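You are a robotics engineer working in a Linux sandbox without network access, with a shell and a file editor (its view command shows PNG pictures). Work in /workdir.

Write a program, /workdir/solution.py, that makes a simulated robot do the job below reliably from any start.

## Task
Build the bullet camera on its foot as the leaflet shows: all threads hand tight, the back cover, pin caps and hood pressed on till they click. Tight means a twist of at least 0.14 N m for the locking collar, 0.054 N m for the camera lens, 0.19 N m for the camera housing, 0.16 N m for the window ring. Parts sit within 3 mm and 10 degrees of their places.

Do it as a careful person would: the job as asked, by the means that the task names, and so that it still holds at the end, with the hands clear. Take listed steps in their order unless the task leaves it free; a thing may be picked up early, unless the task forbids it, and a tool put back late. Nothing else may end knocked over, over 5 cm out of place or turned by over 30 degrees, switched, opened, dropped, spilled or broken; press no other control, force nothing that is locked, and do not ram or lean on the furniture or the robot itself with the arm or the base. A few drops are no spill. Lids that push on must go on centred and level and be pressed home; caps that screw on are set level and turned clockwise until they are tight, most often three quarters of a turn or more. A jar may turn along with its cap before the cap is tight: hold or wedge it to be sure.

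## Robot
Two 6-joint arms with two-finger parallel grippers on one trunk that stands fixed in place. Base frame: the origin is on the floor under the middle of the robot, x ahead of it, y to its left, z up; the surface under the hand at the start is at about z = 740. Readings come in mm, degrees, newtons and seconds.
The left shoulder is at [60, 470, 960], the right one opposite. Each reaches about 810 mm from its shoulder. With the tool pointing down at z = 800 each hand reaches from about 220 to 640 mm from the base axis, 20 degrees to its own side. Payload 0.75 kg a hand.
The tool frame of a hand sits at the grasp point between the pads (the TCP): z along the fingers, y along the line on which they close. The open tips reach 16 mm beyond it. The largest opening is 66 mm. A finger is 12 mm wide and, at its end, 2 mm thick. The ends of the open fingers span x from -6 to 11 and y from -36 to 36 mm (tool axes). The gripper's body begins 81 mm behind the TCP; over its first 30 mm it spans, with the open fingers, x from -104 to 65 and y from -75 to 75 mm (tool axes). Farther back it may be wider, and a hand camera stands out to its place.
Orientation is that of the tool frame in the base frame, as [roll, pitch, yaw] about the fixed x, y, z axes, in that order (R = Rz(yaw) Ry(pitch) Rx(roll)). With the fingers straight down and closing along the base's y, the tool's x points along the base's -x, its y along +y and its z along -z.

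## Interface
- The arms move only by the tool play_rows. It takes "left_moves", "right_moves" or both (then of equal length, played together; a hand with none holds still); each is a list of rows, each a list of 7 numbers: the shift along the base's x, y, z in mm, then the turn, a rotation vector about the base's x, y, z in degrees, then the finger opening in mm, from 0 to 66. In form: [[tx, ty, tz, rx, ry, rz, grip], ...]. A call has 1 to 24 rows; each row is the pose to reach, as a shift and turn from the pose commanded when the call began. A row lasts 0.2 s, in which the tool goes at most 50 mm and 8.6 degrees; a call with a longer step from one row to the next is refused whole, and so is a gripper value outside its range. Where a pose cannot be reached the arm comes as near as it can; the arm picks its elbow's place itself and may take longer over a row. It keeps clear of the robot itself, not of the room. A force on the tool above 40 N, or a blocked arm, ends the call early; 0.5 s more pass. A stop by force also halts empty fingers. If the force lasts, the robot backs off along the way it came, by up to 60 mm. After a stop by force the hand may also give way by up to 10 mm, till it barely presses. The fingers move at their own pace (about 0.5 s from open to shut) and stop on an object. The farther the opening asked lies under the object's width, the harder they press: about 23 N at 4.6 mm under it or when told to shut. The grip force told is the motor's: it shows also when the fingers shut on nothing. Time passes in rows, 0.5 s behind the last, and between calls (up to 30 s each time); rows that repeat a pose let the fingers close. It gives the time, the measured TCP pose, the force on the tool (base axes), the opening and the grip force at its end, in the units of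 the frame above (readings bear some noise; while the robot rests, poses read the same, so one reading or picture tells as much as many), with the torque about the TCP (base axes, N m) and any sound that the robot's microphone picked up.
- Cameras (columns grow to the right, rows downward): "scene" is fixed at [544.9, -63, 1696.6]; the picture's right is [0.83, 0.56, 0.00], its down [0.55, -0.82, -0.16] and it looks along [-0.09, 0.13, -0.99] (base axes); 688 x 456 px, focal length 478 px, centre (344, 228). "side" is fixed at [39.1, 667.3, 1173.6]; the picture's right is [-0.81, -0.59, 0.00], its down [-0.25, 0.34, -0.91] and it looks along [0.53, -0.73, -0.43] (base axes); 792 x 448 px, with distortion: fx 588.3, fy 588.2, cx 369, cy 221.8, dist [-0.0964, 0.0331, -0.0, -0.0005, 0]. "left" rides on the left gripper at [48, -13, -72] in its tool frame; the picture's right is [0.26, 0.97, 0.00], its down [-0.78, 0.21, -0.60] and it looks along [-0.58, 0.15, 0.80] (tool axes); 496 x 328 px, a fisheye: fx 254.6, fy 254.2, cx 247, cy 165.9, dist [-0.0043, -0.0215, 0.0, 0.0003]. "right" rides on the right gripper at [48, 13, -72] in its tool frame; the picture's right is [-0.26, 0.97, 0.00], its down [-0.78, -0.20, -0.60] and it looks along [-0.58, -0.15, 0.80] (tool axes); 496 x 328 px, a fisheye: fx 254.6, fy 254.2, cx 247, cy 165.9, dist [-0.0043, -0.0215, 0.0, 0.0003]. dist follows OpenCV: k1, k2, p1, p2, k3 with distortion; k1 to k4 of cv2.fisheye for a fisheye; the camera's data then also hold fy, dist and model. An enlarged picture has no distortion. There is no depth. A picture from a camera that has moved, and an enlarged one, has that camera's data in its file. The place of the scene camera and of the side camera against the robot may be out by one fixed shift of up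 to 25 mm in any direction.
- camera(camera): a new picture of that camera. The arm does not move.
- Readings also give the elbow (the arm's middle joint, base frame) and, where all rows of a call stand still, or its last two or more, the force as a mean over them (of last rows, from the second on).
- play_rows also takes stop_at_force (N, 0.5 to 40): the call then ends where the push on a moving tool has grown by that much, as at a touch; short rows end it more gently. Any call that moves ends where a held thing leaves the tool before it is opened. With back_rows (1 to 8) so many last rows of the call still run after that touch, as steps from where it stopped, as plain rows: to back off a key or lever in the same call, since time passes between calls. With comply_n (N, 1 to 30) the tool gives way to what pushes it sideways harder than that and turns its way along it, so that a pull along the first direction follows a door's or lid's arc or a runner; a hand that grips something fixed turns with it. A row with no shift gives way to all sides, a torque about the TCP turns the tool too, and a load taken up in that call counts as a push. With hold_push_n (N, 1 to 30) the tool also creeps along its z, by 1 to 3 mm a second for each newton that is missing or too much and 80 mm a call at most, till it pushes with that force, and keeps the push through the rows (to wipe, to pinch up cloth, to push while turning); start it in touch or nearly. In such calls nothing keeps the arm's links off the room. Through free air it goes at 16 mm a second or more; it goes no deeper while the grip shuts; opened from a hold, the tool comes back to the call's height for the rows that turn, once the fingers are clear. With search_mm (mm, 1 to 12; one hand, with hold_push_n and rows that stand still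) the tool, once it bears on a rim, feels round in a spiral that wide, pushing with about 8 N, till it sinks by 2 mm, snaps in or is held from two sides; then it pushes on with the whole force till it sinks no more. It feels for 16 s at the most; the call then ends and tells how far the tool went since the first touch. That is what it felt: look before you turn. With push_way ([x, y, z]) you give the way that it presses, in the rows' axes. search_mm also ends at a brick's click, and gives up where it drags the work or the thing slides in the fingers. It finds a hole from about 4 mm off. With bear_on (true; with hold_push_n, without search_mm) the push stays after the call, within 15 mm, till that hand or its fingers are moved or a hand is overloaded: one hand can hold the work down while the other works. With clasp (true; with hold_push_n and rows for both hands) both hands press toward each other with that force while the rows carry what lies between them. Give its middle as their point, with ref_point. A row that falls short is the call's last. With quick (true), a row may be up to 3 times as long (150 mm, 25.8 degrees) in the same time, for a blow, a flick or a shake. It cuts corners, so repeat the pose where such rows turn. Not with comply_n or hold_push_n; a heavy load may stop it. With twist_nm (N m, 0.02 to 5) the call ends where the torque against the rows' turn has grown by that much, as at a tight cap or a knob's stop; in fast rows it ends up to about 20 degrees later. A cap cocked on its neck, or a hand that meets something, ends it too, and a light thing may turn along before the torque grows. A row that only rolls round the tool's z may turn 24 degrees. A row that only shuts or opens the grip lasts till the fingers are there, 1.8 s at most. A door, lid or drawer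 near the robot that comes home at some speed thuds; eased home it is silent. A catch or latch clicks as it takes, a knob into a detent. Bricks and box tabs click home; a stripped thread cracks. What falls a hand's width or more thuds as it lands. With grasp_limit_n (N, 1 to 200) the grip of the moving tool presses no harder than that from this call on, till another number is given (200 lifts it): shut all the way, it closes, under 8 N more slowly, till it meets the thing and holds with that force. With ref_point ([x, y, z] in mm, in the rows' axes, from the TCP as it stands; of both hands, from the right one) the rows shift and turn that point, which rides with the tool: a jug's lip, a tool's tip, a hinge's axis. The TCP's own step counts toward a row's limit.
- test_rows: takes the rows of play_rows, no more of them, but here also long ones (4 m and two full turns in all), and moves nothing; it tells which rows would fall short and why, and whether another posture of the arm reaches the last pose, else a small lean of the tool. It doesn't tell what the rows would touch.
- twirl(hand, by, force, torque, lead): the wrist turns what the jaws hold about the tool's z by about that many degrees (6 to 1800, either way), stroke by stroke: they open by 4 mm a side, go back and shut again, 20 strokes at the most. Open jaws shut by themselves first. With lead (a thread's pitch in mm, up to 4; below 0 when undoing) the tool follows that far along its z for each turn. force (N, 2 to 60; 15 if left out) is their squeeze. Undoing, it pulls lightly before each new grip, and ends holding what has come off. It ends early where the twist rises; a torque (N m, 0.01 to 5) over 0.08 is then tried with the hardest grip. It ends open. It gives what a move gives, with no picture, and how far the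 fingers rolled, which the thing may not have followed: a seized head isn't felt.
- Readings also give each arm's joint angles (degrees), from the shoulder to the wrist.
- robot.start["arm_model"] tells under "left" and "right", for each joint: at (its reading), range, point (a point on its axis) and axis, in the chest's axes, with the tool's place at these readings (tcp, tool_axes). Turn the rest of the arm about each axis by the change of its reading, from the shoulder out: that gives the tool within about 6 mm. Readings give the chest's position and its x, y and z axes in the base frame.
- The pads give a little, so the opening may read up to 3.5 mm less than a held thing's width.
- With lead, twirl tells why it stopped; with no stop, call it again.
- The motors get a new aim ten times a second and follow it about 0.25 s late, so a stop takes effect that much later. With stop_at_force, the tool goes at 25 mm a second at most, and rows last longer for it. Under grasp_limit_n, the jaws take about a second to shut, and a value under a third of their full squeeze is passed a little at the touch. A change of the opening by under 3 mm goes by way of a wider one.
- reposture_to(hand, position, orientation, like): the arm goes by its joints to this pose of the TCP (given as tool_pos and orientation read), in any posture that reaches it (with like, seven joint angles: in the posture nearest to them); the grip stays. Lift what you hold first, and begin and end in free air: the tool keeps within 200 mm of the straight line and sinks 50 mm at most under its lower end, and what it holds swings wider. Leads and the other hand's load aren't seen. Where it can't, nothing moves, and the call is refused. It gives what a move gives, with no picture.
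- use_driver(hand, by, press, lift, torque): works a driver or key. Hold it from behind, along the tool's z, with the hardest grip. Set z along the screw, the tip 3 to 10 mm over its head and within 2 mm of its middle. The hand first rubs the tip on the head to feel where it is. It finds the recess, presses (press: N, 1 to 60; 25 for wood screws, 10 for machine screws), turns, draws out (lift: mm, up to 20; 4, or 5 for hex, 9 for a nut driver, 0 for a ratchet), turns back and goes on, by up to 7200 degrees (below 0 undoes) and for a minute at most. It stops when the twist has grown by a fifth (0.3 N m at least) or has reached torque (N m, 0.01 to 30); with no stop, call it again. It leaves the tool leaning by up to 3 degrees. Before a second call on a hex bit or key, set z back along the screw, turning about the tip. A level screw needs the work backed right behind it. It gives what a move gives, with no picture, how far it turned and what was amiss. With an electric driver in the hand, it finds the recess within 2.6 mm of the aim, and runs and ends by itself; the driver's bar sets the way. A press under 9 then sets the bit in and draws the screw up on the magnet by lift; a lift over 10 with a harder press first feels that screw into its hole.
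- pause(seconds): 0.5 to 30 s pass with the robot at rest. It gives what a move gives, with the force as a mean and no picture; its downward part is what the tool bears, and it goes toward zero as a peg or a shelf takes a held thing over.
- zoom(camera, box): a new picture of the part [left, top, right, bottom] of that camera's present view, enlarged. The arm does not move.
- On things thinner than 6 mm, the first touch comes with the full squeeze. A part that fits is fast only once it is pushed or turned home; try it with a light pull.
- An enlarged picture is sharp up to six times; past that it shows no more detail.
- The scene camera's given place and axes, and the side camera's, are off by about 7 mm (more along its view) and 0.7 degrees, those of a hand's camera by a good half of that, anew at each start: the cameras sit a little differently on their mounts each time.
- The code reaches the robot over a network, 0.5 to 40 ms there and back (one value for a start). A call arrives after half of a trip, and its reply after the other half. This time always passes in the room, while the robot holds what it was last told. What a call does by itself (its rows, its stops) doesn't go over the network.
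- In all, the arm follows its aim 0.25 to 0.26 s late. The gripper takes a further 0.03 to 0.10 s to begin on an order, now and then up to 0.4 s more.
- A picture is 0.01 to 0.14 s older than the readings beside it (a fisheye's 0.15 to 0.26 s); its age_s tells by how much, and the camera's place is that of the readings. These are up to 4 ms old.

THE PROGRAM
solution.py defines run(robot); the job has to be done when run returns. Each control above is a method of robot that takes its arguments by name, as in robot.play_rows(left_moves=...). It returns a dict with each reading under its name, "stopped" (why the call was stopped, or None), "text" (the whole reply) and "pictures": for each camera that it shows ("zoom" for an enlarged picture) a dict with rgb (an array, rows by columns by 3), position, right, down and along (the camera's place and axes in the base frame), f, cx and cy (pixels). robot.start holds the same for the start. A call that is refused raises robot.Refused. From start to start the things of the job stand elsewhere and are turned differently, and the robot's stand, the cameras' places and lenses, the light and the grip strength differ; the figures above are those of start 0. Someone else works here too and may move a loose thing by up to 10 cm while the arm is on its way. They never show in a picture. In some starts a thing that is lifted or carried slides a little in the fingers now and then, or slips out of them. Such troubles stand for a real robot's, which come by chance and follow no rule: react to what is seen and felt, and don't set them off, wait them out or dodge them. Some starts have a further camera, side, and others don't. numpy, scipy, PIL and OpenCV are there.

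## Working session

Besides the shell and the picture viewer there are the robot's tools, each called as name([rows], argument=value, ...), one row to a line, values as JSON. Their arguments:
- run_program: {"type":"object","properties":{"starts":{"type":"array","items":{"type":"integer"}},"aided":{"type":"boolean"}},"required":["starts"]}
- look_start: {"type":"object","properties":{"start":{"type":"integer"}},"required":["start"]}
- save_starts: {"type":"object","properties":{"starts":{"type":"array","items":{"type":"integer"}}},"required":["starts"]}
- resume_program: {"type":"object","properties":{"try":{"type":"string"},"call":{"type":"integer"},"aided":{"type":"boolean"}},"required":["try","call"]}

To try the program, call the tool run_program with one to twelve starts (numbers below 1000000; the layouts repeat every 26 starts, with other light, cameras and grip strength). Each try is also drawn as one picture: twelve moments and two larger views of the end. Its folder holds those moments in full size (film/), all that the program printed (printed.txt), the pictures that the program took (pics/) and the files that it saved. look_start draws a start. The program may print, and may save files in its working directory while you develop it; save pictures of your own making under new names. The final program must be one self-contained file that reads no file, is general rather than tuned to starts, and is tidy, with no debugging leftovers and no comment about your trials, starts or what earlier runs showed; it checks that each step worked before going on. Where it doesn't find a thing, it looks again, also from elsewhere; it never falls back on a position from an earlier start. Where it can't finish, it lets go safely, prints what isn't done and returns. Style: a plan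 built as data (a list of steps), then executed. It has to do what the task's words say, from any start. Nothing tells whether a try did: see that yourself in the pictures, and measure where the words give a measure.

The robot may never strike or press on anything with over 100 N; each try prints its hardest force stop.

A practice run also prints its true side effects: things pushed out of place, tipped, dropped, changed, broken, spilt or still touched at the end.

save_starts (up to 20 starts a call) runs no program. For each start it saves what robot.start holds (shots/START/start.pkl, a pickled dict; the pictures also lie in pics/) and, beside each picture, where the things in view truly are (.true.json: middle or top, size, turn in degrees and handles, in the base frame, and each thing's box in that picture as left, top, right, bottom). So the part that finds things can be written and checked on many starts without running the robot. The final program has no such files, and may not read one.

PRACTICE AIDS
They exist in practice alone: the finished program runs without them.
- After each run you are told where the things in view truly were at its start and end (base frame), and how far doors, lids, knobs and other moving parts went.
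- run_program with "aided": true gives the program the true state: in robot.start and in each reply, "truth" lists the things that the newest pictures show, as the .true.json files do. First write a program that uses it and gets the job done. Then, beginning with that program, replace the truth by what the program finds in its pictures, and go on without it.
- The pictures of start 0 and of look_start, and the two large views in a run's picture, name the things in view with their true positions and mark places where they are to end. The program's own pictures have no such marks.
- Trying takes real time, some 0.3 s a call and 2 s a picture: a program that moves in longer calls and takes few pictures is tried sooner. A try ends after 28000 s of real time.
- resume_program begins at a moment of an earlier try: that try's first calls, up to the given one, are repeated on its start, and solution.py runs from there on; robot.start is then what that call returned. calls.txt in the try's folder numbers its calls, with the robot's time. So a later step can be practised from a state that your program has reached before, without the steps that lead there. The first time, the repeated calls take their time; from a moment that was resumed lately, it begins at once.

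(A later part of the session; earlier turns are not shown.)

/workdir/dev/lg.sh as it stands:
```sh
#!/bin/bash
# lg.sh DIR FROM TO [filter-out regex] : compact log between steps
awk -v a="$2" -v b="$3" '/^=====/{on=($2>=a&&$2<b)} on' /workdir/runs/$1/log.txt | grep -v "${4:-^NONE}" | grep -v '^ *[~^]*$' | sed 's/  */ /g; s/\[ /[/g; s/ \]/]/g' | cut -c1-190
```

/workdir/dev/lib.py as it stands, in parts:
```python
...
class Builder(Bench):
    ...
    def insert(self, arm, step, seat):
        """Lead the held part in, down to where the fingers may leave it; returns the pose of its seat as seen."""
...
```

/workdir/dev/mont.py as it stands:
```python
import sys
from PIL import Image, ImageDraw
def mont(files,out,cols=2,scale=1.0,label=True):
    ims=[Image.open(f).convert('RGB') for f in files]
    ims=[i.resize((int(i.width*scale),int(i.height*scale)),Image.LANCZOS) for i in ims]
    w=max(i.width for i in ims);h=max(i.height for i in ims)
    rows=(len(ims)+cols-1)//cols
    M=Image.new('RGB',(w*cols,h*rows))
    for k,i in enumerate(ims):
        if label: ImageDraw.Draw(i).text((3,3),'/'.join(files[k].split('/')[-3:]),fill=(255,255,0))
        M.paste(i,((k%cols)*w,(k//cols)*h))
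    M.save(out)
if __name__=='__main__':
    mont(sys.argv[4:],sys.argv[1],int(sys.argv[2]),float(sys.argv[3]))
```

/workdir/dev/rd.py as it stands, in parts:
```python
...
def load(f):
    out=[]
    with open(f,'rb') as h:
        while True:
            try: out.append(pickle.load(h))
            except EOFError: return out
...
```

```bash
cd /workdir; dev/lg.sh 031_start2 13 16 "^stack\|^lower\|^settled\|^arrived" | cut -c1-150
```

```text
===== 13 housing
plan housing direct 2.12 best 2.12 right lean 35 goal [-0.46 0.31 60.] yaw 80 t 139.0
seen v27 housing 0.98/207 [1.8 0.4 0. -0. -0.1 -0.] at [-203.2 -238.6 0.] tilt 0.1 TRUE -205 -239 0.0 y-178 t0
closed 54.7
held v28 housing 0.67/311 [2.5 2.8 -6.9 1.1 -0.8 0.1] at [0.1 2.8 108.5] tilt 1.6 TRUE 0 2 110.0 y77 t2
held v30 housing 0.80/306 [0.8 0.9 -1.2 -0.4 0.3 -0.] at [1.1 0.3 63.1] tilt 0.5 TRUE 0 -1 65.0 y77 t1
inserted 2.28 [-0.31 -0.32 1.21 -0.21 0.17 -0.22]
placed v32 housing 0.49/422 [-1. 0.4 0.5 0.5 0.2 -0.] at [-0.3 1.8 65.] tilt 0.6 TRUE 0 0 65.0 y77 t0
strokes left 40 10 -100
placed v34 housing 0.52/371 [-0.4 -0.9 0.4 -0.1 0.6 -0.] at [-0.2 0.6 66.1] tilt 0.8 TRUE 0 0 65.0 y77 t0
stroke 1 64.89 55.4 [-1.2 -2.59 1.7] [-0.04 0.11 0.16] TRUE -1 0 65.0 y-33 t1
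placed v36 housing 0.59/355 [-0.1 0.1 -0.3 0. -0.1 0.] at [2. 1.4 65.3] tilt 0.4 TRUE 0 0 65.0 y-34 t0
stroke 2 64.58 55.1 [-2.04 -3.18 -0.08] [-0.15 0.04 0.14] TRUE 0 1 64.0 y-144 t1
placed v38 housing 0.52/354 [0. 0.2 -0.5 0. -0.1 0.] at [1.9 1.7 65.] tilt 0.4 TRUE 0 0 64.0 y-144 t0
stroke 3 64.05 55.1 [-1.71 -1.92 -0.69] [-0.03 0.17 0.14] TRUE 1 3 64.0 y106 t2
placed v40 housing 0.59/356 [-0.2 -0. -0.4 -0.2 0.2 -0.] at [1.9 1.6 64.7] tilt 0.5 TRUE 0 0 64.0 y106 t0
stroke 4 63.67 55.1 [-1.99 -2.82 0.42] [-0.05 0.1 0.14] TRUE 0 2 64.0 y-4 t1
placed v42 housing 0.47/359 [0.2 0.4 -0.7 -0. 0. -0.] at [1.8 1.9 64.2] tilt 0.5 TRUE 0 0 63.0 y-3 t0
stroke 5 62.97 55.1 [-0.25 -0.64 -0.59] [-0.09 0.1 0.12] TRUE 1 3 64.0 y-113 t2
placed v44 housing 0.60/356 [-0.4 -0.1 -0.2 0. 0.1 -0.] at [1.2 1.5 63.7] tilt 0.5 TRUE 0 0 63.0 y-113 t0
stroke 6 62.77 55.4 [-1.25 -1.26 0.1] [-0.14 0.04 0.09] TRUE 0 2 63.0 y137 t1
placed v46 housing 0.50/354 [-0. 0.2 -0.6 0. 0. 0.] at [1.9 2. 63.1] tilt 0.4 TRUE 0 0 62.0 y137 t0
stroke 7 62.14 55.4 [-1.43 -2.49 0.93] [-0.16 0.09 0.16] TRUE 1 1 62.0 y26 t0
placed v48 housing 0.47/351 [0.1 0.5 -0.6 0. 0.1 0.] at [1.7 1.4 62.8] tilt 0.4 TRUE 0 0 62.0 y27 t0
stroke 8 61.52 55.4 [-0.96 -1.85 -0.72] [-0.06 0.1 0.11] TRUE 1 3 62.0 y-84 t2
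placed v50 housing 0.59/357 [-0.3 0.1 -0.2 0. 0.1 -0.] at [1.5 1.9 62.2] tilt 0.4 TRUE 0 0 61.0 y-84 t0
stroke 9 61.29 55.4 [-1.36 -2.98 0.43] [-0.1 0.12 0.17] TRUE 0 1 61.0 y165 t1
placed v52 housing 0.50/350 [0.3 0.5 -0.7 -0.1 -0.1 -0.] at [2.4 2.3 61.6] tilt 0.5 TRUE 0 0 61.0 y165 t0
stroke 10 60.62 55.4 [-1.72 -2.18 -0.54] [-0.08 0.14 0.54] TRUE 1 0 61.0 y76 t0
placed v54 housing 0.58/322 [-1.1 -0.3 -0.4 0.1 0.6 -0.] at [0.5 1.1 61.4] tilt 0.7 TRUE 0 0 60.0 y76 t0
stroke 11 60.21 55.4 [0.05 -0.9 -0.68] [0.08 0.15 0.52] TRUE 1 0 61.0 y76 t0
placed v56 housing 0.61/320 [-1. -0.2 -0.1 0.2 0.6 -0.] at [0.5 1. 61.6] tilt 0.7 TRUE 0 0 60.0 y76 t0
stroke 12 60.14 55.4 [-0.48 -1.04 -0.86] [0.05 0.04 0.54] TRUE 1 1 61.0 y76 t1
placed v58 housing 0.67/320 [-0.5 -0.1 0.4 -0.1 0.2 -0.] at [1.3 1.2 61.8] tilt 0.5 TRUE 0 0 60.0 y76 t0
stroke 13 60.58 55.4 [-0.53 -2.47 0.08] [-0.06 0.14 0.57] TRUE 1 0 61.0 y76 t0
CHECKPOINT s14 call 319 t 386.1
===== 14 window
plan window direct 1.34 best 1.34 left lean 25 goal [1.79 0.93 107.] yaw -151 t 386.1
seen v60 window 0.70/319 [-0.6 0.1 -0.4 0.2 0.4 -0.] at [-208.6 -58.9 -0.4] tilt 0.5 TRUE -208 -59 0.0 y-137 t0
closed 54.4
held v61 window 0.61/560 [0.5 -0.1 0.4 -0.2 -1.2 -0.] at [5.2 4.6 125.] tilt 1.6 TRUE 6 5 125.0 y-150 t1
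held v63 window 0.73/532 [-0.3 0. -0.3 0.1 0.4 -0.] at [-0.7 -0.2 113.3] tilt 0.8 TRUE 0 -1 113.0 y-149 t1
inserted 2.01 [-0.38 -0.4 5.36 0.7 -0.79 0.86]
held v65 window 0.52/454 [0.3 -0.1 0.2 -0.6 -0.4 0.] at [1.1 -0.3 131.3] tilt 1.2 TRUE 2 0 131.0 y-150 t1
held v67 window 0.67/444 [-0.2 0.1 0.2 -0.1 -0. -0.] at [-1.6 -1. 164.7] tilt 0.3 TRUE -1 -1 164.0 y-149 t0
inserted 52.96 [-1.79 -1.2 57.36 -0.14 -0.11 0.84]
held v69 window 0.59/575 [0. 0. -0.2 -0.1 -0. 0.] at [1.1 1.5 123.7] tilt 0.3 TRUE 2 1 124.0 y-149 t0
held v71 window 0.70/530 [0.3 -0.2 -0.5 -0.4 -0. 0.] at [0. 0. 112.8] tilt 0.3 TRUE 0 0 113.0 y-149 t0
inserted 1.61 [0.32 -0.2 4.97 -0.16 0.62 0.66]
placed v73 window 0.71/624 [0. 0.1 1.6 -0.1 -0. 0.] at [-0.3 0.4 113.6] tilt 0.3 TRUE 0 0 113.0 y-149 t0
strokes left 40 10 -100
placed v75 window 0.66/590 [1. 0.3 -0.6 0.1 0.2 0.] at [0.6 0.5 112.5] tilt 0.1 TRUE 0 0 113.0 y-149 t0
stroke 1 111.98 54.7 [-0.27 -1.95 -0.1] [0.07 -0.02 0.1] TRUE 0 0 113.0 y101 t0
placed v77 window 0.68/592 [-0.1 -0.2 -0.2 0.2 -0.3 0.] at [-0.4 0.1 112.6] tilt 0.2 TRUE 0 0 113.0 y100 t0
stroke 2 111.74 54.7 [1.34 0.26 0.9] [0.05 -0.05 0.14] TRUE 0 0 112.0 y-9 t0
placed v79 window 0.65/584 [-0.1 -0.2 -0.3 -0.2 -0.1 0.] at [-0.4 -0. 112.4] tilt 0.6 TRUE 0 0 112.0 y-9 t0
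stroke 3 111.47 54.7 [0.77 0.8 0.1] [0.05 -0.05 0.11] TRUE 0 0 112.0 y-119 t0
placed v81 window 0.70/547 [-0.1 -0.2 -0.7 0.2 -0.3 0.] at [-0.6 0.2 111.7] tilt 0.2 TRUE 0 0 112.0 y-119 t0
stroke 4 110.8 54.7 [1.23 1.34 0.78] [-0.14 -0.08 0.19] TRUE 0 1 112.0 y132 t1
placed v83 window 0.70/541 [-0. -0.2 -0.4 0.2 -0.4 -0.] at [-0.3 0.1 111.2] tilt 0.2 TRUE 0 0 111.0 y132 t0
stroke 5 110.41 54.4 [-0.23 1.1 -2.11] [-0.13 -0.04 0.17] TRUE 0 2 111.0 y23 t1
placed v85 window 0.68/540 [0.1 0. -0.3 -0.3 -0.2 -0.] at [-0.2 0.2 111.] tilt 0.6 TRUE 0 0 111.0 y23 t0
stroke 6 110.12 54.0 [-1.22 -0.48 -1.1] [0.05 0.13 0.09] TRUE -1 0 111.0 y-88 t1
placed v87 window 0.66/539 [0.2 -0. -0.5 -0.2 -0.1 -0.] at [-0.3 0.2 110.6] tilt 0.6 TRUE 0 0 110.0 y-88 t0
stroke 7 109.67 54.4 [0.39 -0.29 -0.86] [0.01 -0.01 0.15] TRUE 0 0 110.0 y162 t0
placed v89 window 0.67/543 [0.2 0. -0.5 -0.2 -0. -0.] at [-0.2 0.2 110.2] tilt 0.6 TRUE 0 0 110.0 y162 t0
stroke 8 109.17 54.7 [0.43 0.69 -1.2] [0. 0.01 0.16] TRUE 0 1 110.0 y52 t0
placed v91 window 0.66/533 [0.2 -0. -0.4 -0.1 -0. -0.] at [-0. 0.1 109.6] tilt 0.5 TRUE 0 0 110.0 y52 t0
stroke 9 108.74 54.7 [-0.42 -0.85 -0.98] [0. -0.19 0.14] TRUE 0 1 109.0 y-59 t0
placed v93 window 0.66/538 [0.1 -0. -0.4 -0.2 -0. -0.] at [-0.4 0.1 109.1] tilt 0.6 TRUE 0 0 109.0 y-59 t0
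stroke 10 108.33 54.7 [0.93 -0.49 -0.27] [-0.08 -0.08 0.6] TRUE 0 0 109.0 y-151 t0
placed v95 window 0.66/501 [0.2 0. -0.4 -0.1 0. -0.] at [-0. 0.1 108.7] tilt 0.5 TRUE 0 0 109.0 y-150 t0
stroke 11 107.91 54.7 [0.34 0.33 -0.75] [0.06 -0.03 0.52] TRUE 0 1 109.0 y-151 t0
placed v97 window 0.68/523 [-0.1 -0.1 -0.1 0.1 -0.4 0.] at [-0.4 0.1 108.5] tilt 0.1 TRUE 0 0 109.0 y-150 t0
stroke 12 107.82 54.7 [0.94 0.06 -0.41] [0.04 -0.06 0.56] TRUE 0 1 109.0 y-151 t0
placed v99 window 0.71/550 [-0.1 -0.2 -0. 0.2 -0.4 0.] at [-0.7 -0. 108.6] tilt 0.2 TRUE 0 0 109.0 y-150 t0
stroke 13 107.79 54.7 [1.58 2.56 -0.81] [0.04 0.01 0.47] TRUE 0 -1 109.0 y-151 t1
CHECKPOINT s15 call 553 t 670.6
===== 15 hood
plan hood direct 5.76 best 5.76 right lean 35 goal [-1.06 -0.35 96.7] yaw -1 t 670.6
seen v101 hood 0.93/431 [0.3 0.5 0.4 -0.2 -0.2 -0.3] at [32.3 -210.5 -0.1] tilt 0.3 TRUE 32 -211 -0.5 y-15 t0
STOPPED stopped in row 2 (right hand): the force on the tool passed its limit at 45 N (the readings are from after the stop); the commanded pose is no
TROUBLE the right arm was stopped
Traceback (most recent call last):
 File "solution.py", line 1602, in run
 try: run2(Spy(robot))
 File "solution.py", line 1652, in run2
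 try: b.put_on(step,part)
 File "solution.py", line 1492, in put_on
 arm, seat = self.fetch(step, part)
 File "solution.py", line 1389, in fetch
 if self.pick(part, leg):
 File "solution.py", line 1281, in pick
 if arm.settle(point, across=0.8, band=(-0.9, 0.9)):
 File "solution.py", line 890, in settle
 self.nudge(goal, point, np.add(band, (0.5, -0.5)))
 File "solution.py", line 876, in nudge
 self.shift(seeds[0], seeds[0])
 File "solution.py", line 807, in shift
 self.play([pose(self.model.base[:3, :3].T @ step) @ self.command for step in steps], **options)
 File "solution.py", line 803, in play
 raise Trouble(f"the {self.hand} arm was stopped")
ck.Trouble: the right arm was stopped
```

```bash
cd /workdir; python dev/mont.py /tmp/a.png 4 0.8 runs/031_start25/v04[1-4]*.jpg runs/031_start16/v01[2-5]*.jpg; head -17 runs/031_start25/log.txt | cut -c1-200; dev/lg.sh 031_start25 0 20 "^lower\|^settled" | head -50
```

```text
fingers 0.98 [ 2.11  4.71 -7.6  -0.21  0.29 -0.07]
sight left 0.8 1415 [4.54 1.52 1.44 3.04 1.09 1.23]
fingers 1.0 [ 2.05  4.69 -7.65 -0.21  0.34 -0.1 ]
sight left 0.82 1268 [-0.18 -0.97 -1.04 -0.06  0.01  0.01]
sight left 0.81 1160 [-0.34 -0.27  0.06 -0.2  -0.15  0.1 ]
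sight left 0.85 929 [-0.79 -1.19 -0.17  0.05 -0.15  0.04]
sight left 0.74 611 [-0.9   0.67  0.12 -0.17 -0.13 -0.04]
errors [ 0.17  0.1  -0.05 -1.42  2.91  2.05  0.   -0.01 -0.01 -0.08 -0.06 -0.    7.53 -1.2  -1.18 -0.16  0.14 -0.26  2.06  4.7  -7.64 -0.2   0.33 -0.1 ]
fingers 0.98 [ 3.66 -1.96 -3.87  0.26  0.    0.04]
sight right 0.88 506 [ 5.15 -1.49 -0.03 -2.44  0.49  0.72]
fingers 0.95 [ 3.61 -2.01 -3.96  0.23  0.05  0.04]
sight right 0.82 845 [-0.17 -0.05  0.33  0.01  0.03  0.02]
sight right 0.85 929 [ 0.86  0.09 -0.69  0.14 -0.05  0.06]
sight right 0.77 1073 [ 0.24 -0.29  0.18  0.   -0.03  0.06]
sight right 0.86 808 [-0.61  0.03  0.35  0.15 -0.07  0.03]
errors [-0.05  0.07  0.33 -1.08  1.8  -0.59  0.   -0.01 -0.    0.01 -0.2  -0.    5.17  5.    1.15 -0.15 -0.05 -0.08  3.63 -2.1  -3.99  0.18  0.05  0.01]
CHECKPOINT s1 call 39 t 51.1
===== 1 cover
plan cover direct 2.68 best 2.68 left lean 30 goal [0. 0. 26.] yaw 0 t 51.1
seen v11 cover 0.93/297 [-1.2 0.1 -0.2 0.1 0.1 0.] at [96.8 105.1 -0.2] tilt 0.1 TRUE 98 105 0.0 y74 t0
closed 47.3
stack v12 0.85/323 [0.5 -0.2 -0.1 -0.2 -0.2 0.] at [0.5 -0.2 -0.1] tilt 0.3 [-0.4 -3.1 0.4]
held v12 cover 0.83/549 [-0.1 0.6 -0.1 -0.5 -0.2 0.2] at [-1.2 0.5 53.9] tilt 0.0 TRUE -1 0 54.0 y0 t0
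stack v14 0.86/255 [0.8 -0.6 -0.3 -0.3 -0.1 -0.1] at [1.3 -0.7 -0.3] tilt 0.3 [-0.3 -3. 0.4]
held v14 cover 0.83/501 [-0. -0.1 -0.2 0. 0. 0.] at [0.9 -1. 39.4] tilt 0.6 TRUE 1 -1 40.0 y0 t1
inserted 11.74 [-0.4 -0.41 13.77 0.69 0.6 -0.14]
stack v16 0.85/330 [-0.1 0.1 -0.4 -0.1 -0.2 0.1] at [1.3 -0.6 -0.4] tilt 0.3 [-0.3 -3.1 0.4]
held v16 cover 0.82/542 [-0. 0.2 0.2 0.1 0. 0.] at [2.5 -1. 55.] tilt 0.3 TRUE 2 -1 55.0 y0 t1
unsettled [0.73 -0.12 0.59]
stack v18 0.88/284 [-0.1 0.1 -0.2 -0.1 -0.1 0.] at [1.2 -0.6 -0.2] tilt 0.2 [-0.6 -2.8 0.6]
held v18 cover 0.82/523 [0. 0. -0. 0. 0. 0.] at [1.2 -3.2 42.6] tilt 0.9 TRUE 1 -4 43.0 y0 t1
inserted 15.0 [0.06 -2.69 16.85 0.66 0.78 0.23]
stack v20 0.87/313 [-0. 0. -0.5 -0.1 -0.1 -0.] at [1.1 -0.5 -0.5] tilt 0.2 [-0.6 -2.9 0.8]
held v20 cover 0.81/565 [0. -0. -0.1 0.1 -0. -0.] at [0.4 1. 48.1] tilt 0.8 TRUE 1 0 49.0 y1 t1
stack v22 0.92/225 [-0. -0.3 -0.3 -0.2 -0. -0.1] at [1.1 -0.8 -0.3] tilt 0.2 [-0.6 -2.8 0.7]
held v22 cover 0.84/489 [-0. 0. 0. 0. 0. 0.] at [1.2 -1.1 27.4] tilt 1.2 TRUE 2 -2 28.0 y0 t2
inserted -0.28 [0.1 -0.33 1.69 0.88 0.95 0.23]
HEARD snap
press 3 [-0.7 0.64 0.28] [-12.2 10.2 3.9] snap
stack v24 0.89/168 [-0.9 0.6 -0.1 -0.2 -0.3 -0.4] at [0.2 -0.1 -0.1] tilt 0.3 [-0.3 -2.6 0.3]
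placed v24 cover 0.86/570 [0. -0.2 0.2 -0.3 -0. 0.3] at [0.1 -0.3 26.1] tilt 0.6 TRUE 0 0 26.0 y0 t0
CHECKPOINT s3 call 139 t 144.5
===== 3 power
plan power direct 2.94 best 2.94 left lean 30 goal [0.19 -0.15 67.] yaw -0 t 144.5
seen v26 power 0.93/210 [-1.4 0.4 0. 0.1 -0.1 0.3] at [-46.4 235.4 8.] tilt 0.1 TRUE -45 235 8.0 y0 t0
closed 43.4
stack v27 0.88/338 [0.3 -0.3 -0.1 -0.3 -0.4 0.1] at [0.5 -0.5 25.9] tilt 0.5 [-0.2 -1.9 0.3]
held v27 power 0.86/296 [-0.2 1.2 0.2 0.3 -1.7 -0.4] at [-2. -2. 111.1] tilt 1.6 TRUE -2 -2 111.0 y-1 t1
stack v29 0.89/591 [0.1 -0.1 0.3 0.1 0.1 -0.4] at [0.8 -0.7 26.3] tilt 0.1 [-0.7 -2.8 0.4]
held v29 power 0.89/272 [-0.1 0.1 0.1 0. -0.1 -0.2] at [1.3 -1.3 74.7] tilt 1.1 TRUE 1 -1 75.0 y-1 t1
inserted -0.3 [0.45 -0.58 7.42 0.52 -1.09 -0.65]
stack v31 0.91/619 [0.3 -0.2 0.3 -0.4 -0.3 0.1] at [1. -0.8 26.3] tilt 0.4 [-0.9 -2.3 -0.]
placed v31 power 0.86/368 [-0.4 0.1 0.2 0.1 -0.1 -0.9] at [0.4 -0.5 67.5] tilt 0.4 TRUE 0 0 67.0 y-1 t0
CHECKPOINT s4 call 195 t 198.1
===== 4 spacer
plan spacer direct 3.58 best 3.58 right lean 30 goal [0.94 -17.98 68.6] yaw 29 t 198.1
seen v33 spacer 0.80/90 [-1.7 -0.1 -0.6 -0.3 0.1 0.] at [-99.7 -157.1 -1.1] tilt 0.3 TRUE -98 -157 -0.5 y-71 t0
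closed 7.6
stack v34 0.66/299 [-1.1 -0.3 0.6 -0.2 -0.2 -0.2] at [0. -1.3 26.6] tilt 0.3 [-0.1 0.6 -1.2]
held v34 spacer 0.41/68 [0.3 -0. 2.1 -9.7 8.5 -0.1] at [1.7 -16.6 117.] tilt 12.7 TRUE 2 -16 117.5 y27 t0
stack v36 0.60/240 [-0.2 -0.5 0.2 -0.2 -0.2 -0.1] at [-0. -1.8 26.2] tilt 0.3 [2.4 0.3 -0.8]
held v36 spacer 0.65/69 [-0. 0.2 0.5 7.2 -6. 0.2] at [0.7 -18.1 112.6] tilt 9.2 TRUE 0 -19 112.5 y28 t13
stack v38 0.59/285 [-0.4 0.7 0.4 -0.1 -0.3 0.1] at [-0.3 -1.2 26.4] tilt 0.3 [-3.8 -2.9 -0.6]
held v38 spacer 0.79/52 [-1. -0.9 0.7 0.2 -0.3 0.] at [-1.3 -19.1 113.2] tilt 0.6 TRUE 0 -19 112.5 y27 t4
stack v40 0.59/544 [0.2 -0.1 0.5 -0.2 -0.4 0.4] at [0. -1.3 26.5] tilt 0.4 [-1.8 2.2 -3.1]
held v40 spacer 0.59/41 [0.1 0.1 -0.1 -0.2 0.2 -0.] at [-0.7 -17.7 84.2] tilt 0.4 TRUE 0 -17 83.5 y27 t4
inserted -2.05 [-0.29 0.44 15.08 -0.25 0.28 -0.51]
```

View /tmp/a.png

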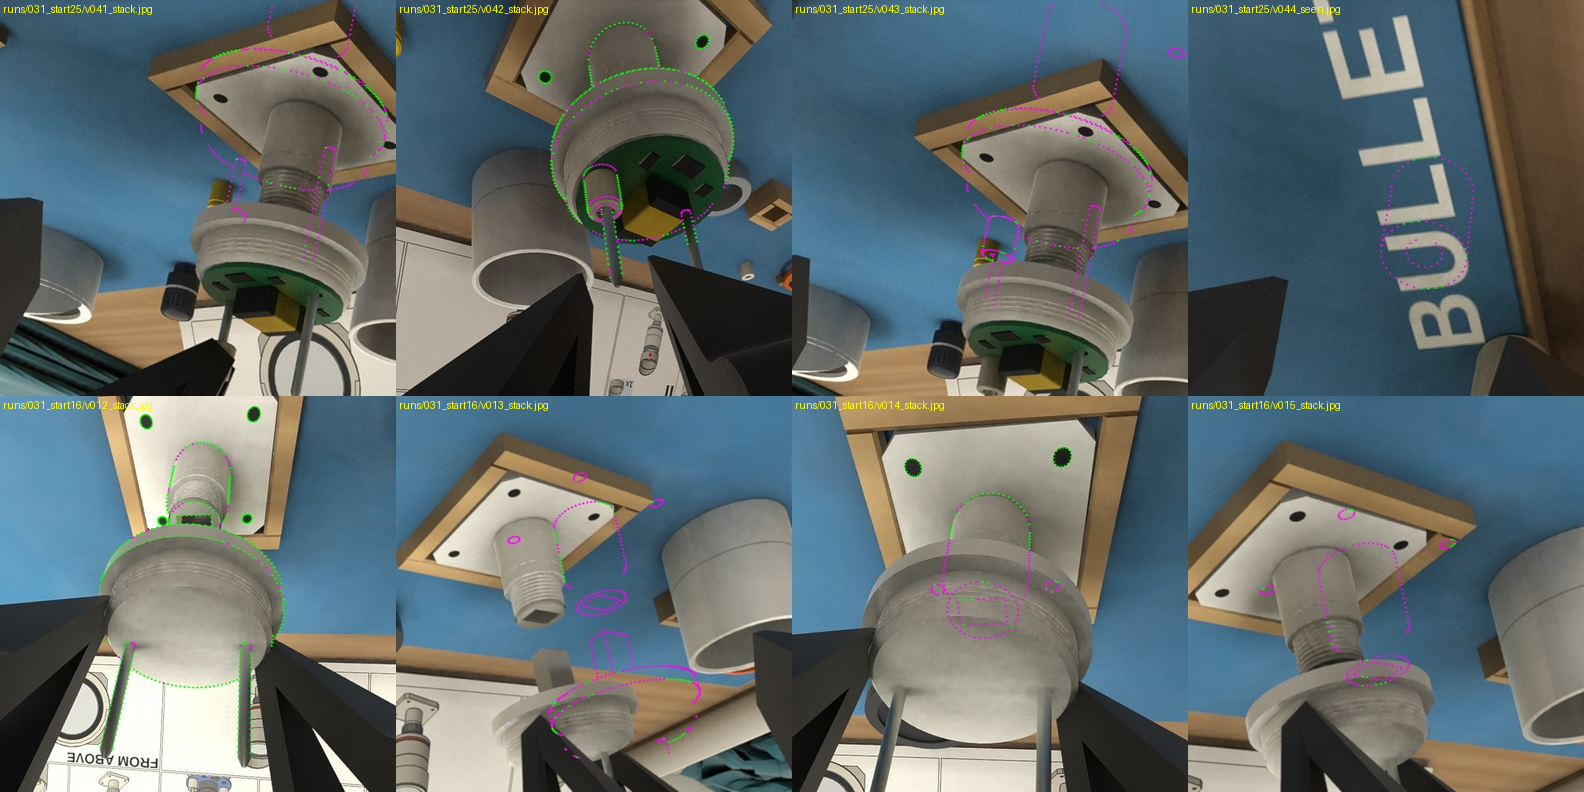

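```bash
cd /workdir; cat > /tmp/a.py <<'E'
import sys; sys.path.insert(0,'/workdir/dev'); from rd import *
for run in sys.argv[1:]:
  print(run)
  L=load(f'/workdir/runs/{run}/calls.pkl'); last={}
  for n,name,kw,r in L:
    for h in('left','right'):
        if name=='play_rows' and h+'_moves' in kw and len(kw[h+'_moves'])>9 and n>38:
            print(n,h,len(kw[h+'_moves']),np.array(r[h+'_tool_pos']),np.array(r[h+'_joint angles'])[[0,1,3,4,5,6]],r['time'])
E
python /tmp/a.py 031_start16 031_start25; python - <<'E'
import pickle
s=pickle.load(open('/workdir/shots/0/start.pkl','rb'))
for j in s['arm_model']['left']['joints'] if 'joints' in s['arm_model']['left'] else s['arm_model']['left'].items(): print(j)
E
```

```text
031_start16
40 left 16 [324.7  46.8 853.4] [ 63.6  25.9  98.1 -22.8  39.1  50.9] 55.4
49 right 14 [ 402.2 -114.4  909. ] [ 46.   11.9 119.1   8.4   1.7 -12. ] 66.3
031_start25
40 left 17 [621.6 119.2 856.4] [ 35.8  52.8  50.  -16.7  50.   36. ] 55.8
47 right 13 [ 411.2 -120.4  908. ] [ 44.4  12.4 117.9  17.8   3.8 -17.4] 64.9
48 left 15 [530.9  21.2 858.8] [ 37.6  51.7  52.2  25.4  52.6 -54. ] 68.5
140 left 12 [489.9 264.5 796.3] [  15.1   31.6  104.4   46.7   36.6 -100.8] 148.4
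149 left 12 [529.3  19.1 877.9] [ 37.7  51.4  49.   24.8  56.8 -53.3] 159.0
196 left 19 [ 330.   439.8 1018.4] [  6.  -15.6 114.6   0.5  81.3   6.1] 203.5
197 right 20 [ 424.5 -129.2  788.5] [ 53.8  45.9  76.8 -30.5  66.8 120.2] 208.1
206 left 13 [404.7 151.2 906.9] [ 42.8   8.7 124.4   7.9  -0.2  -9.8] 218.4
207 right 20 [525.2   3.8 890.4] [44.7 47.8 53.4  3.6 46.3 -5. ] 223.0
235 right 19 [ 330.7 -440.1 1016.9] [  6.3 -15.4 114.7   0.1  81.1   6.5] 247.8
236 left 20 [356.7  90.5 814.7] [ 61.9  38.5  84.  152.6 -63.9 -44. ] 252.4
('at', [50.83, 11.3, 0.0, 84.31, 0.01, 85.6, 50.61])
('range', [[-175.0, 175.0], [-104.0, 70.0], [0.0, 0.0], [2.0, 178.0], [-175.0, 175.0], [-105.0, 126.0], [-175.0, 175.0]])
('point', [[60.0, 470.0, -48.0], [60.0, 470.0, 0.0], [60.0, 470.0, 0.0], [134.0, 379.1, 282.5], [259.7, 224.8, 263.0], [322.6, 147.7, 253.2], [321.2, 149.4, 148.5]])
('axis', [[0.0, 0.0, -1.0], [0.7753, 0.6316, 0.0], [0.0, 0.0, 0.0], [0.7753, 0.6316, 0.0], [-0.6286, 0.7716, 0.0977], [0.7753, 0.6316, -0.0002], [0.0135, -0.0163, 0.9998]])
('slides', [False, False, False, False, False, False, False])
('tcp', [320.0, 150.9, 53.5])
('tool_axes', [[-0.9999, 0.0029, 0.0128], [0.0031, 0.9999, 0.0162], [-0.0127, 0.0163, -0.9998]])
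```

```bash
cd /workdir; dev/lg.sh 031_start2 14 15 | sed -n '5,62p' | cut -c1-130
```

```text
lower 0 [-0.47 0.36 1.75] [-1.2 3.9 3.8]
lower 0 [0.39 -0.22 0.15] [1.2 -0.3 3.]
settled 2 [0. 0.8 -0.36]
closed 54.4
stack v61 0.90/356 [-2.3 -0.8 0.3 -0.1 -0.1 0.] at [-0.5 0.1 60.3] tilt 0.2 [0.4 -0.3 -0.5]
held v61 window 0.61/560 [0.5 -0.1 0.4 -0.2 -1.2 -0.] at [5.2 4.6 125.] tilt 1.6 TRUE 6 5 125.0 y-150 t1
settled 1 [-0.38 -0.53 2.73]
settled 3 [0.05 0.3 0.3]
lower 0 [0.38 -0.38 4.22] [8. -7. 1.6]
lower 0 [0.23 -0.89 2.2] [10.6 -9.9 2.7]
lower 0 [0.79 -1.31 1.92] [12.4 -10.6 5.]
lower 1 [0.48 -0.87 1.92] [-0.1 2.2 -0.6]
lower 2 [-0.01 -0.52 2.08] [-1.6 0.6 -1.2]
lower 3 [-0.78 0.3 2.16] [6.9 -7.4 -1.2]
lower 4 [-0.32 -0.21 2.18] [-13. 13.1 0.]
lower 5 [-0.44 -0.07 2.28] [-5.4 5. -2.2]
lower 6 [0.61 -0.95 2.09] [-14. 12.5 1.3]
lower 7 [0.35 -0.44 1.96] [6.2 -6.8 -2.1]
lower 8 [0.33 -0.59 2.01] [14.5 -12. 2.7]
stack v63 0.71/318 [-0.1 -0. 0.9 -0.2 0.2 -0.] at [-0.5 -0. 60.9] tilt 0.3 [-0.5 -0.8 -0.5]
held v63 window 0.73/532 [-0.3 0. -0.3 0.1 0.4 -0.] at [-0.7 -0.2 113.3] tilt 0.8 TRUE 0 -1 113.0 y-149 t1
inserted 2.01 [-0.38 -0.4 5.36 0.7 -0.79 0.86]
stack v65 0.92/357 [0.3 0.2 0.4 -0.1 -0.1 0.] at [-0.3 -0.1 60.4] tilt 0.1 [0.2 0.4 -0.6]
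held v65 window 0.52/454 [0.3 -0.1 0.2 -0.6 -0.4 0.] at [1.1 -0.3 131.3] tilt 1.2 TRUE 2 0 131.0 y-150 t1
settled 1 [0.27 1.19 3.41]
settled 1 [-0.05 0.06 0.33]
lower 0 [0.62 -0.81 7.41] [-14.1 14.6 -0.3]
lower 1 [-1.03 -1.09 8.9] [-11.1 11.6 -1.6]
lower 2 [2.35 0. 12.38] [-13.1 10.9 -0.3]
lower 3 [-0.61 -1.28 14.88] [-10.2 9.7 -1.9]
lower 4 [0.93 -0.67 16.37] [-14.2 12.5 -1.]
lower 5 [0.61 0.09 18.76] [-10. 9.4 -3.3]
lower 6 [0.77 -1.65 19.68] [-12.5 13.2 -0.9]
lower 7 [0.99 1.28 21.45] [-7.1 5.9 -4.3]
lower 8 [-0.02 -1.99 20.49] [11.1 -8.9 1.3]
lower 0 [0.18 0.56 19.96] [2.3 -3.1 -3.]
lower 0 [1.13 0.29 19.87] [10.7 -11.4 1.1]
lower 1 [-1.72 -1.25 20.07] [-4.8 7.3 -3.5]
lower 2 [3.05 -0.2 22.88] [-13.3 12.5 -1.5]
lower 3 [-1.27 -1.62 24.97] [-8.3 8.3 -4.]
lower 4 [1.95 -0.91 27.17] [-14.9 12.8 -0.9]
lower 5 [0.78 0.42 29.76] [-6.4 6.7 -4.7]
lower 6 [0.08 -2.44 28.6] [10.5 -9.8 3.7]
lower 0 [0.08 0.82 27.63] [4.1 -5.4 -2.2]
lower 0 [0.92 -0.67 27.98] [12.9 -10.6 1.4]
lower 1 [-1.39 -0.53 27.56] [-3.7 4.6 -3.6]
lower 2 [2.33 0.4 27.07] [11.9 -11.1 1.9]
lower 3 [-1.64 -1.66 29.57] [-4.5 5.8 -4.7]
lower 4 [2.08 -0.79 29.97] [9.8 -9. 1.6]
lower 5 [-0.45 2.06 28.74] [7. -5.7 -2.8]
lower 0 [-0.01 -0.93 28.37] [13.3 -11.5 1.4]
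lower 0 [0.81 -0.56 28.57] [9.7 -11.5 0.8]
lower 1 [-0.67 -1.62 31.68] [-4.5 6. -2.4]
lower 2 [2.08 0.12 31.88] [-11.3 9.7 -1.9]
lower 3 [-1.1 -0.63 34.56] [-4.4 6.1 -3.5]
lower 4 [1.72 -0.71 33.29] [9.6 -11. 1.1]
lower 0 [0.48 0.47 32.35] [6.7 -7.6 -1.6]
lower 0 [0.39 0.32 30.47] [15.9 -14.5 1.8]
```

```bash
cd /workdir
ls shots/0 shots/0/pics; python -c "
import json
d=json.load(open('shots/0/pics/'+sorted(__import__('os').listdir('shots/0/pics'))[-1]))
print(str(d)[:900])"; ls runs/003_start0/pics runs/004_start26/pics pics | head -60
```

```text
shots/0:
pics
start.pkl

shots/0/pics:
000_left.json
000_left.png
000_left.true.json
000_right.json
000_right.png
000_right.true.json
000_scene.json
000_scene.png
000_scene.true.json
000_side.json
000_side.png
000_side.true.json
{'time_s': 0.0, 'things': [{'name': 'sealing ring', 'centre': [575.0, 251.0, 760.0], 'size': [56.0, 56.0, 4.0], 'yaw': -90.0, 'tilt': 0, 'foot_top_z': [758.0, 762.0], 'box': [202, 277, 246, 302]}, {'name': 'power board', 'centre': [485.0, 255.0, 763.0], 'size': [45.0, 45.0, 10.0], 'yaw': -90.0, 'tilt': 0, 'foot_top_z': [758.0, 768.0], 'box': [253, 303, 291, 326]}, {'name': 'sensor board', 'centre': [395.0, 255.0, 763.0], 'size': [45.0, 45.0, 10.0], 'yaw': -90.0, 'tilt': 0, 'foot_top_z': [758.0, 768.0], 'box': [310, 329, 350, 354]}, {'name': 'infrared board', 'centre': [395.0, 175.0, 762.0], 'size': [45.0, 45.0, 9.0], 'yaw': -90.0, 'tilt': 0, 'foot_top_z': [758.0, 767.0], 'box': [354, 297, 391, 320]}, {'name': 'short spacer', 'centre': [321.0, 106.0, 755.0], 'size': [9.0, 9.0, 11.0], 'yaw': 12.0, 'tilt': 0, 'foot_top_z': [750.0, 761.0], 'box': [449, 300, 457, 311]}, {'name': 'short spacer
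pics:

runs/003_start0/pics:
000_left.json
000_left.png
000_right.json
000_right.png
000_scene.json
000_scene.png
000_side.json
000_side.png
001_zoom.json
001_zoom.png
002_zoom.json
002_zoom.png
003_zoom.json
003_zoom.png
004_zoom.json
004_zoom.png
005_zoom.json
005_zoom.png
006_zoom.json
006_zoom.png
007_zoom.json
007_zoom.png
008_zoom.json
008_zoom.png
009_zoom.json
009_zoom.png
010_zoom.json
010_zoom.png
011_zoom.json
011_zoom.png
012_zoom.json
012_zoom.png
013_zoom.json
013_zoom.png
014_zoom.json
014_zoom.png
015_zoom.json
015_zoom.png

runs/004_start26/pics:
000_left.json
000_left.png
000_right.json
000_right.png
000_scene.json
000_scene.png
000_side.json
000_side.png
057_right.json
057_right.png
058_zoom.json
058_zoom.png
```

```bash
cd /workdir; python dev/mont.py /tmp/a.png 5 0.45 runs/003_start0/pics/0*_zoom.png
```

```text
(no output)
```

View /tmp/a.png

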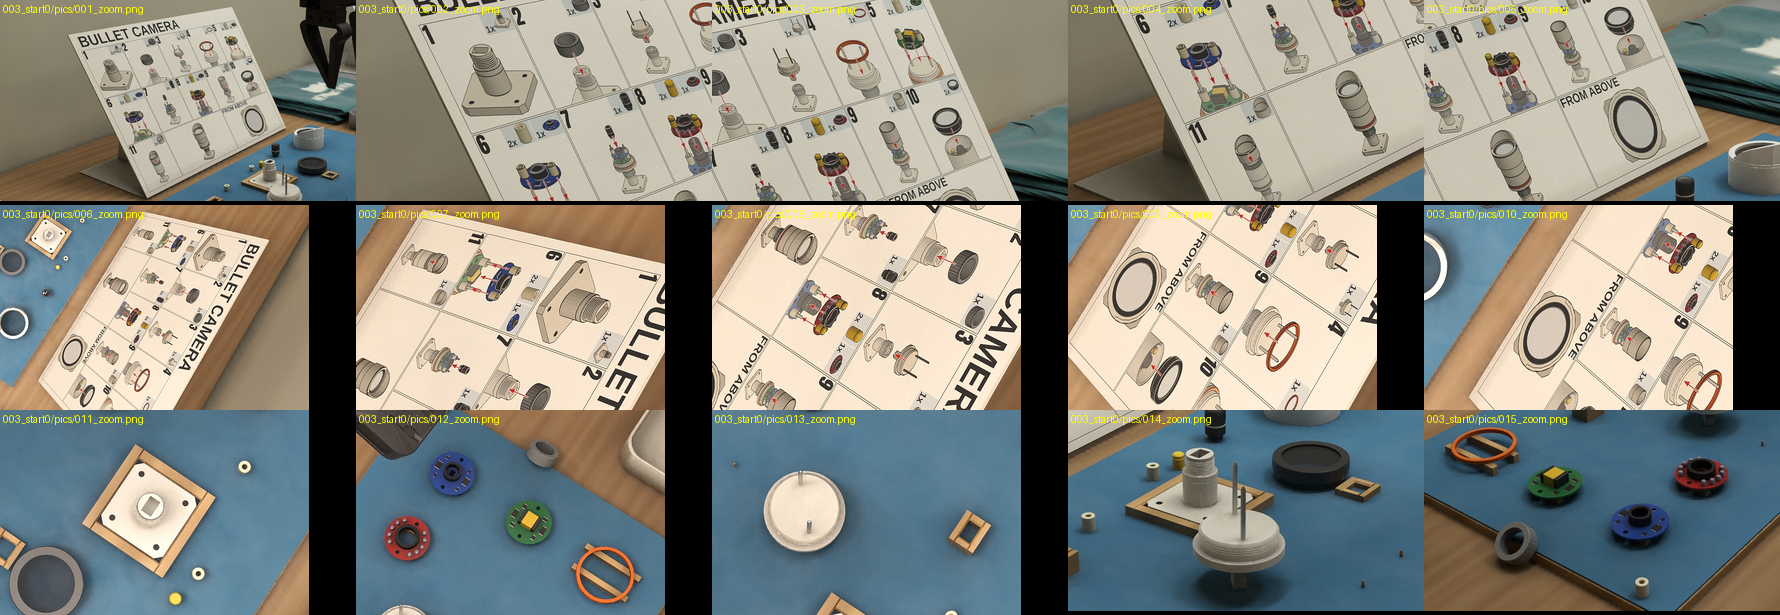

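```bash
cd /workdir; python - <<'E'
import cv2,numpy as np
a=cv2.imread('runs/003_start0/pics/004_zoom.png'); b=cv2.imread('runs/003_start0/pics/005_zoom.png'); c=cv2.imread('runs/003_start0/pics/002_zoom.png'); d=cv2.imread('runs/003_start0/pics/003_zoom.png')
print(a.shape)
r=lambda im,x0,y0,x1,y1:cv2.resize(im[y0:y1,x0:x1],(520,520),interpolation=cv2.INTER_CUBIC)
cv2.imwrite('/tmp/a.png',np.vstack([np.hstack([r(a,300,240,508,448),r(a,540,130,760,350),r(b,380,150,600,370)]),np.hstack([r(c,210,80,420,290),r(d,90,70,290,270),r(d,370,40,590,260)])]))
E
```

```text
(447, 792, 3)
```

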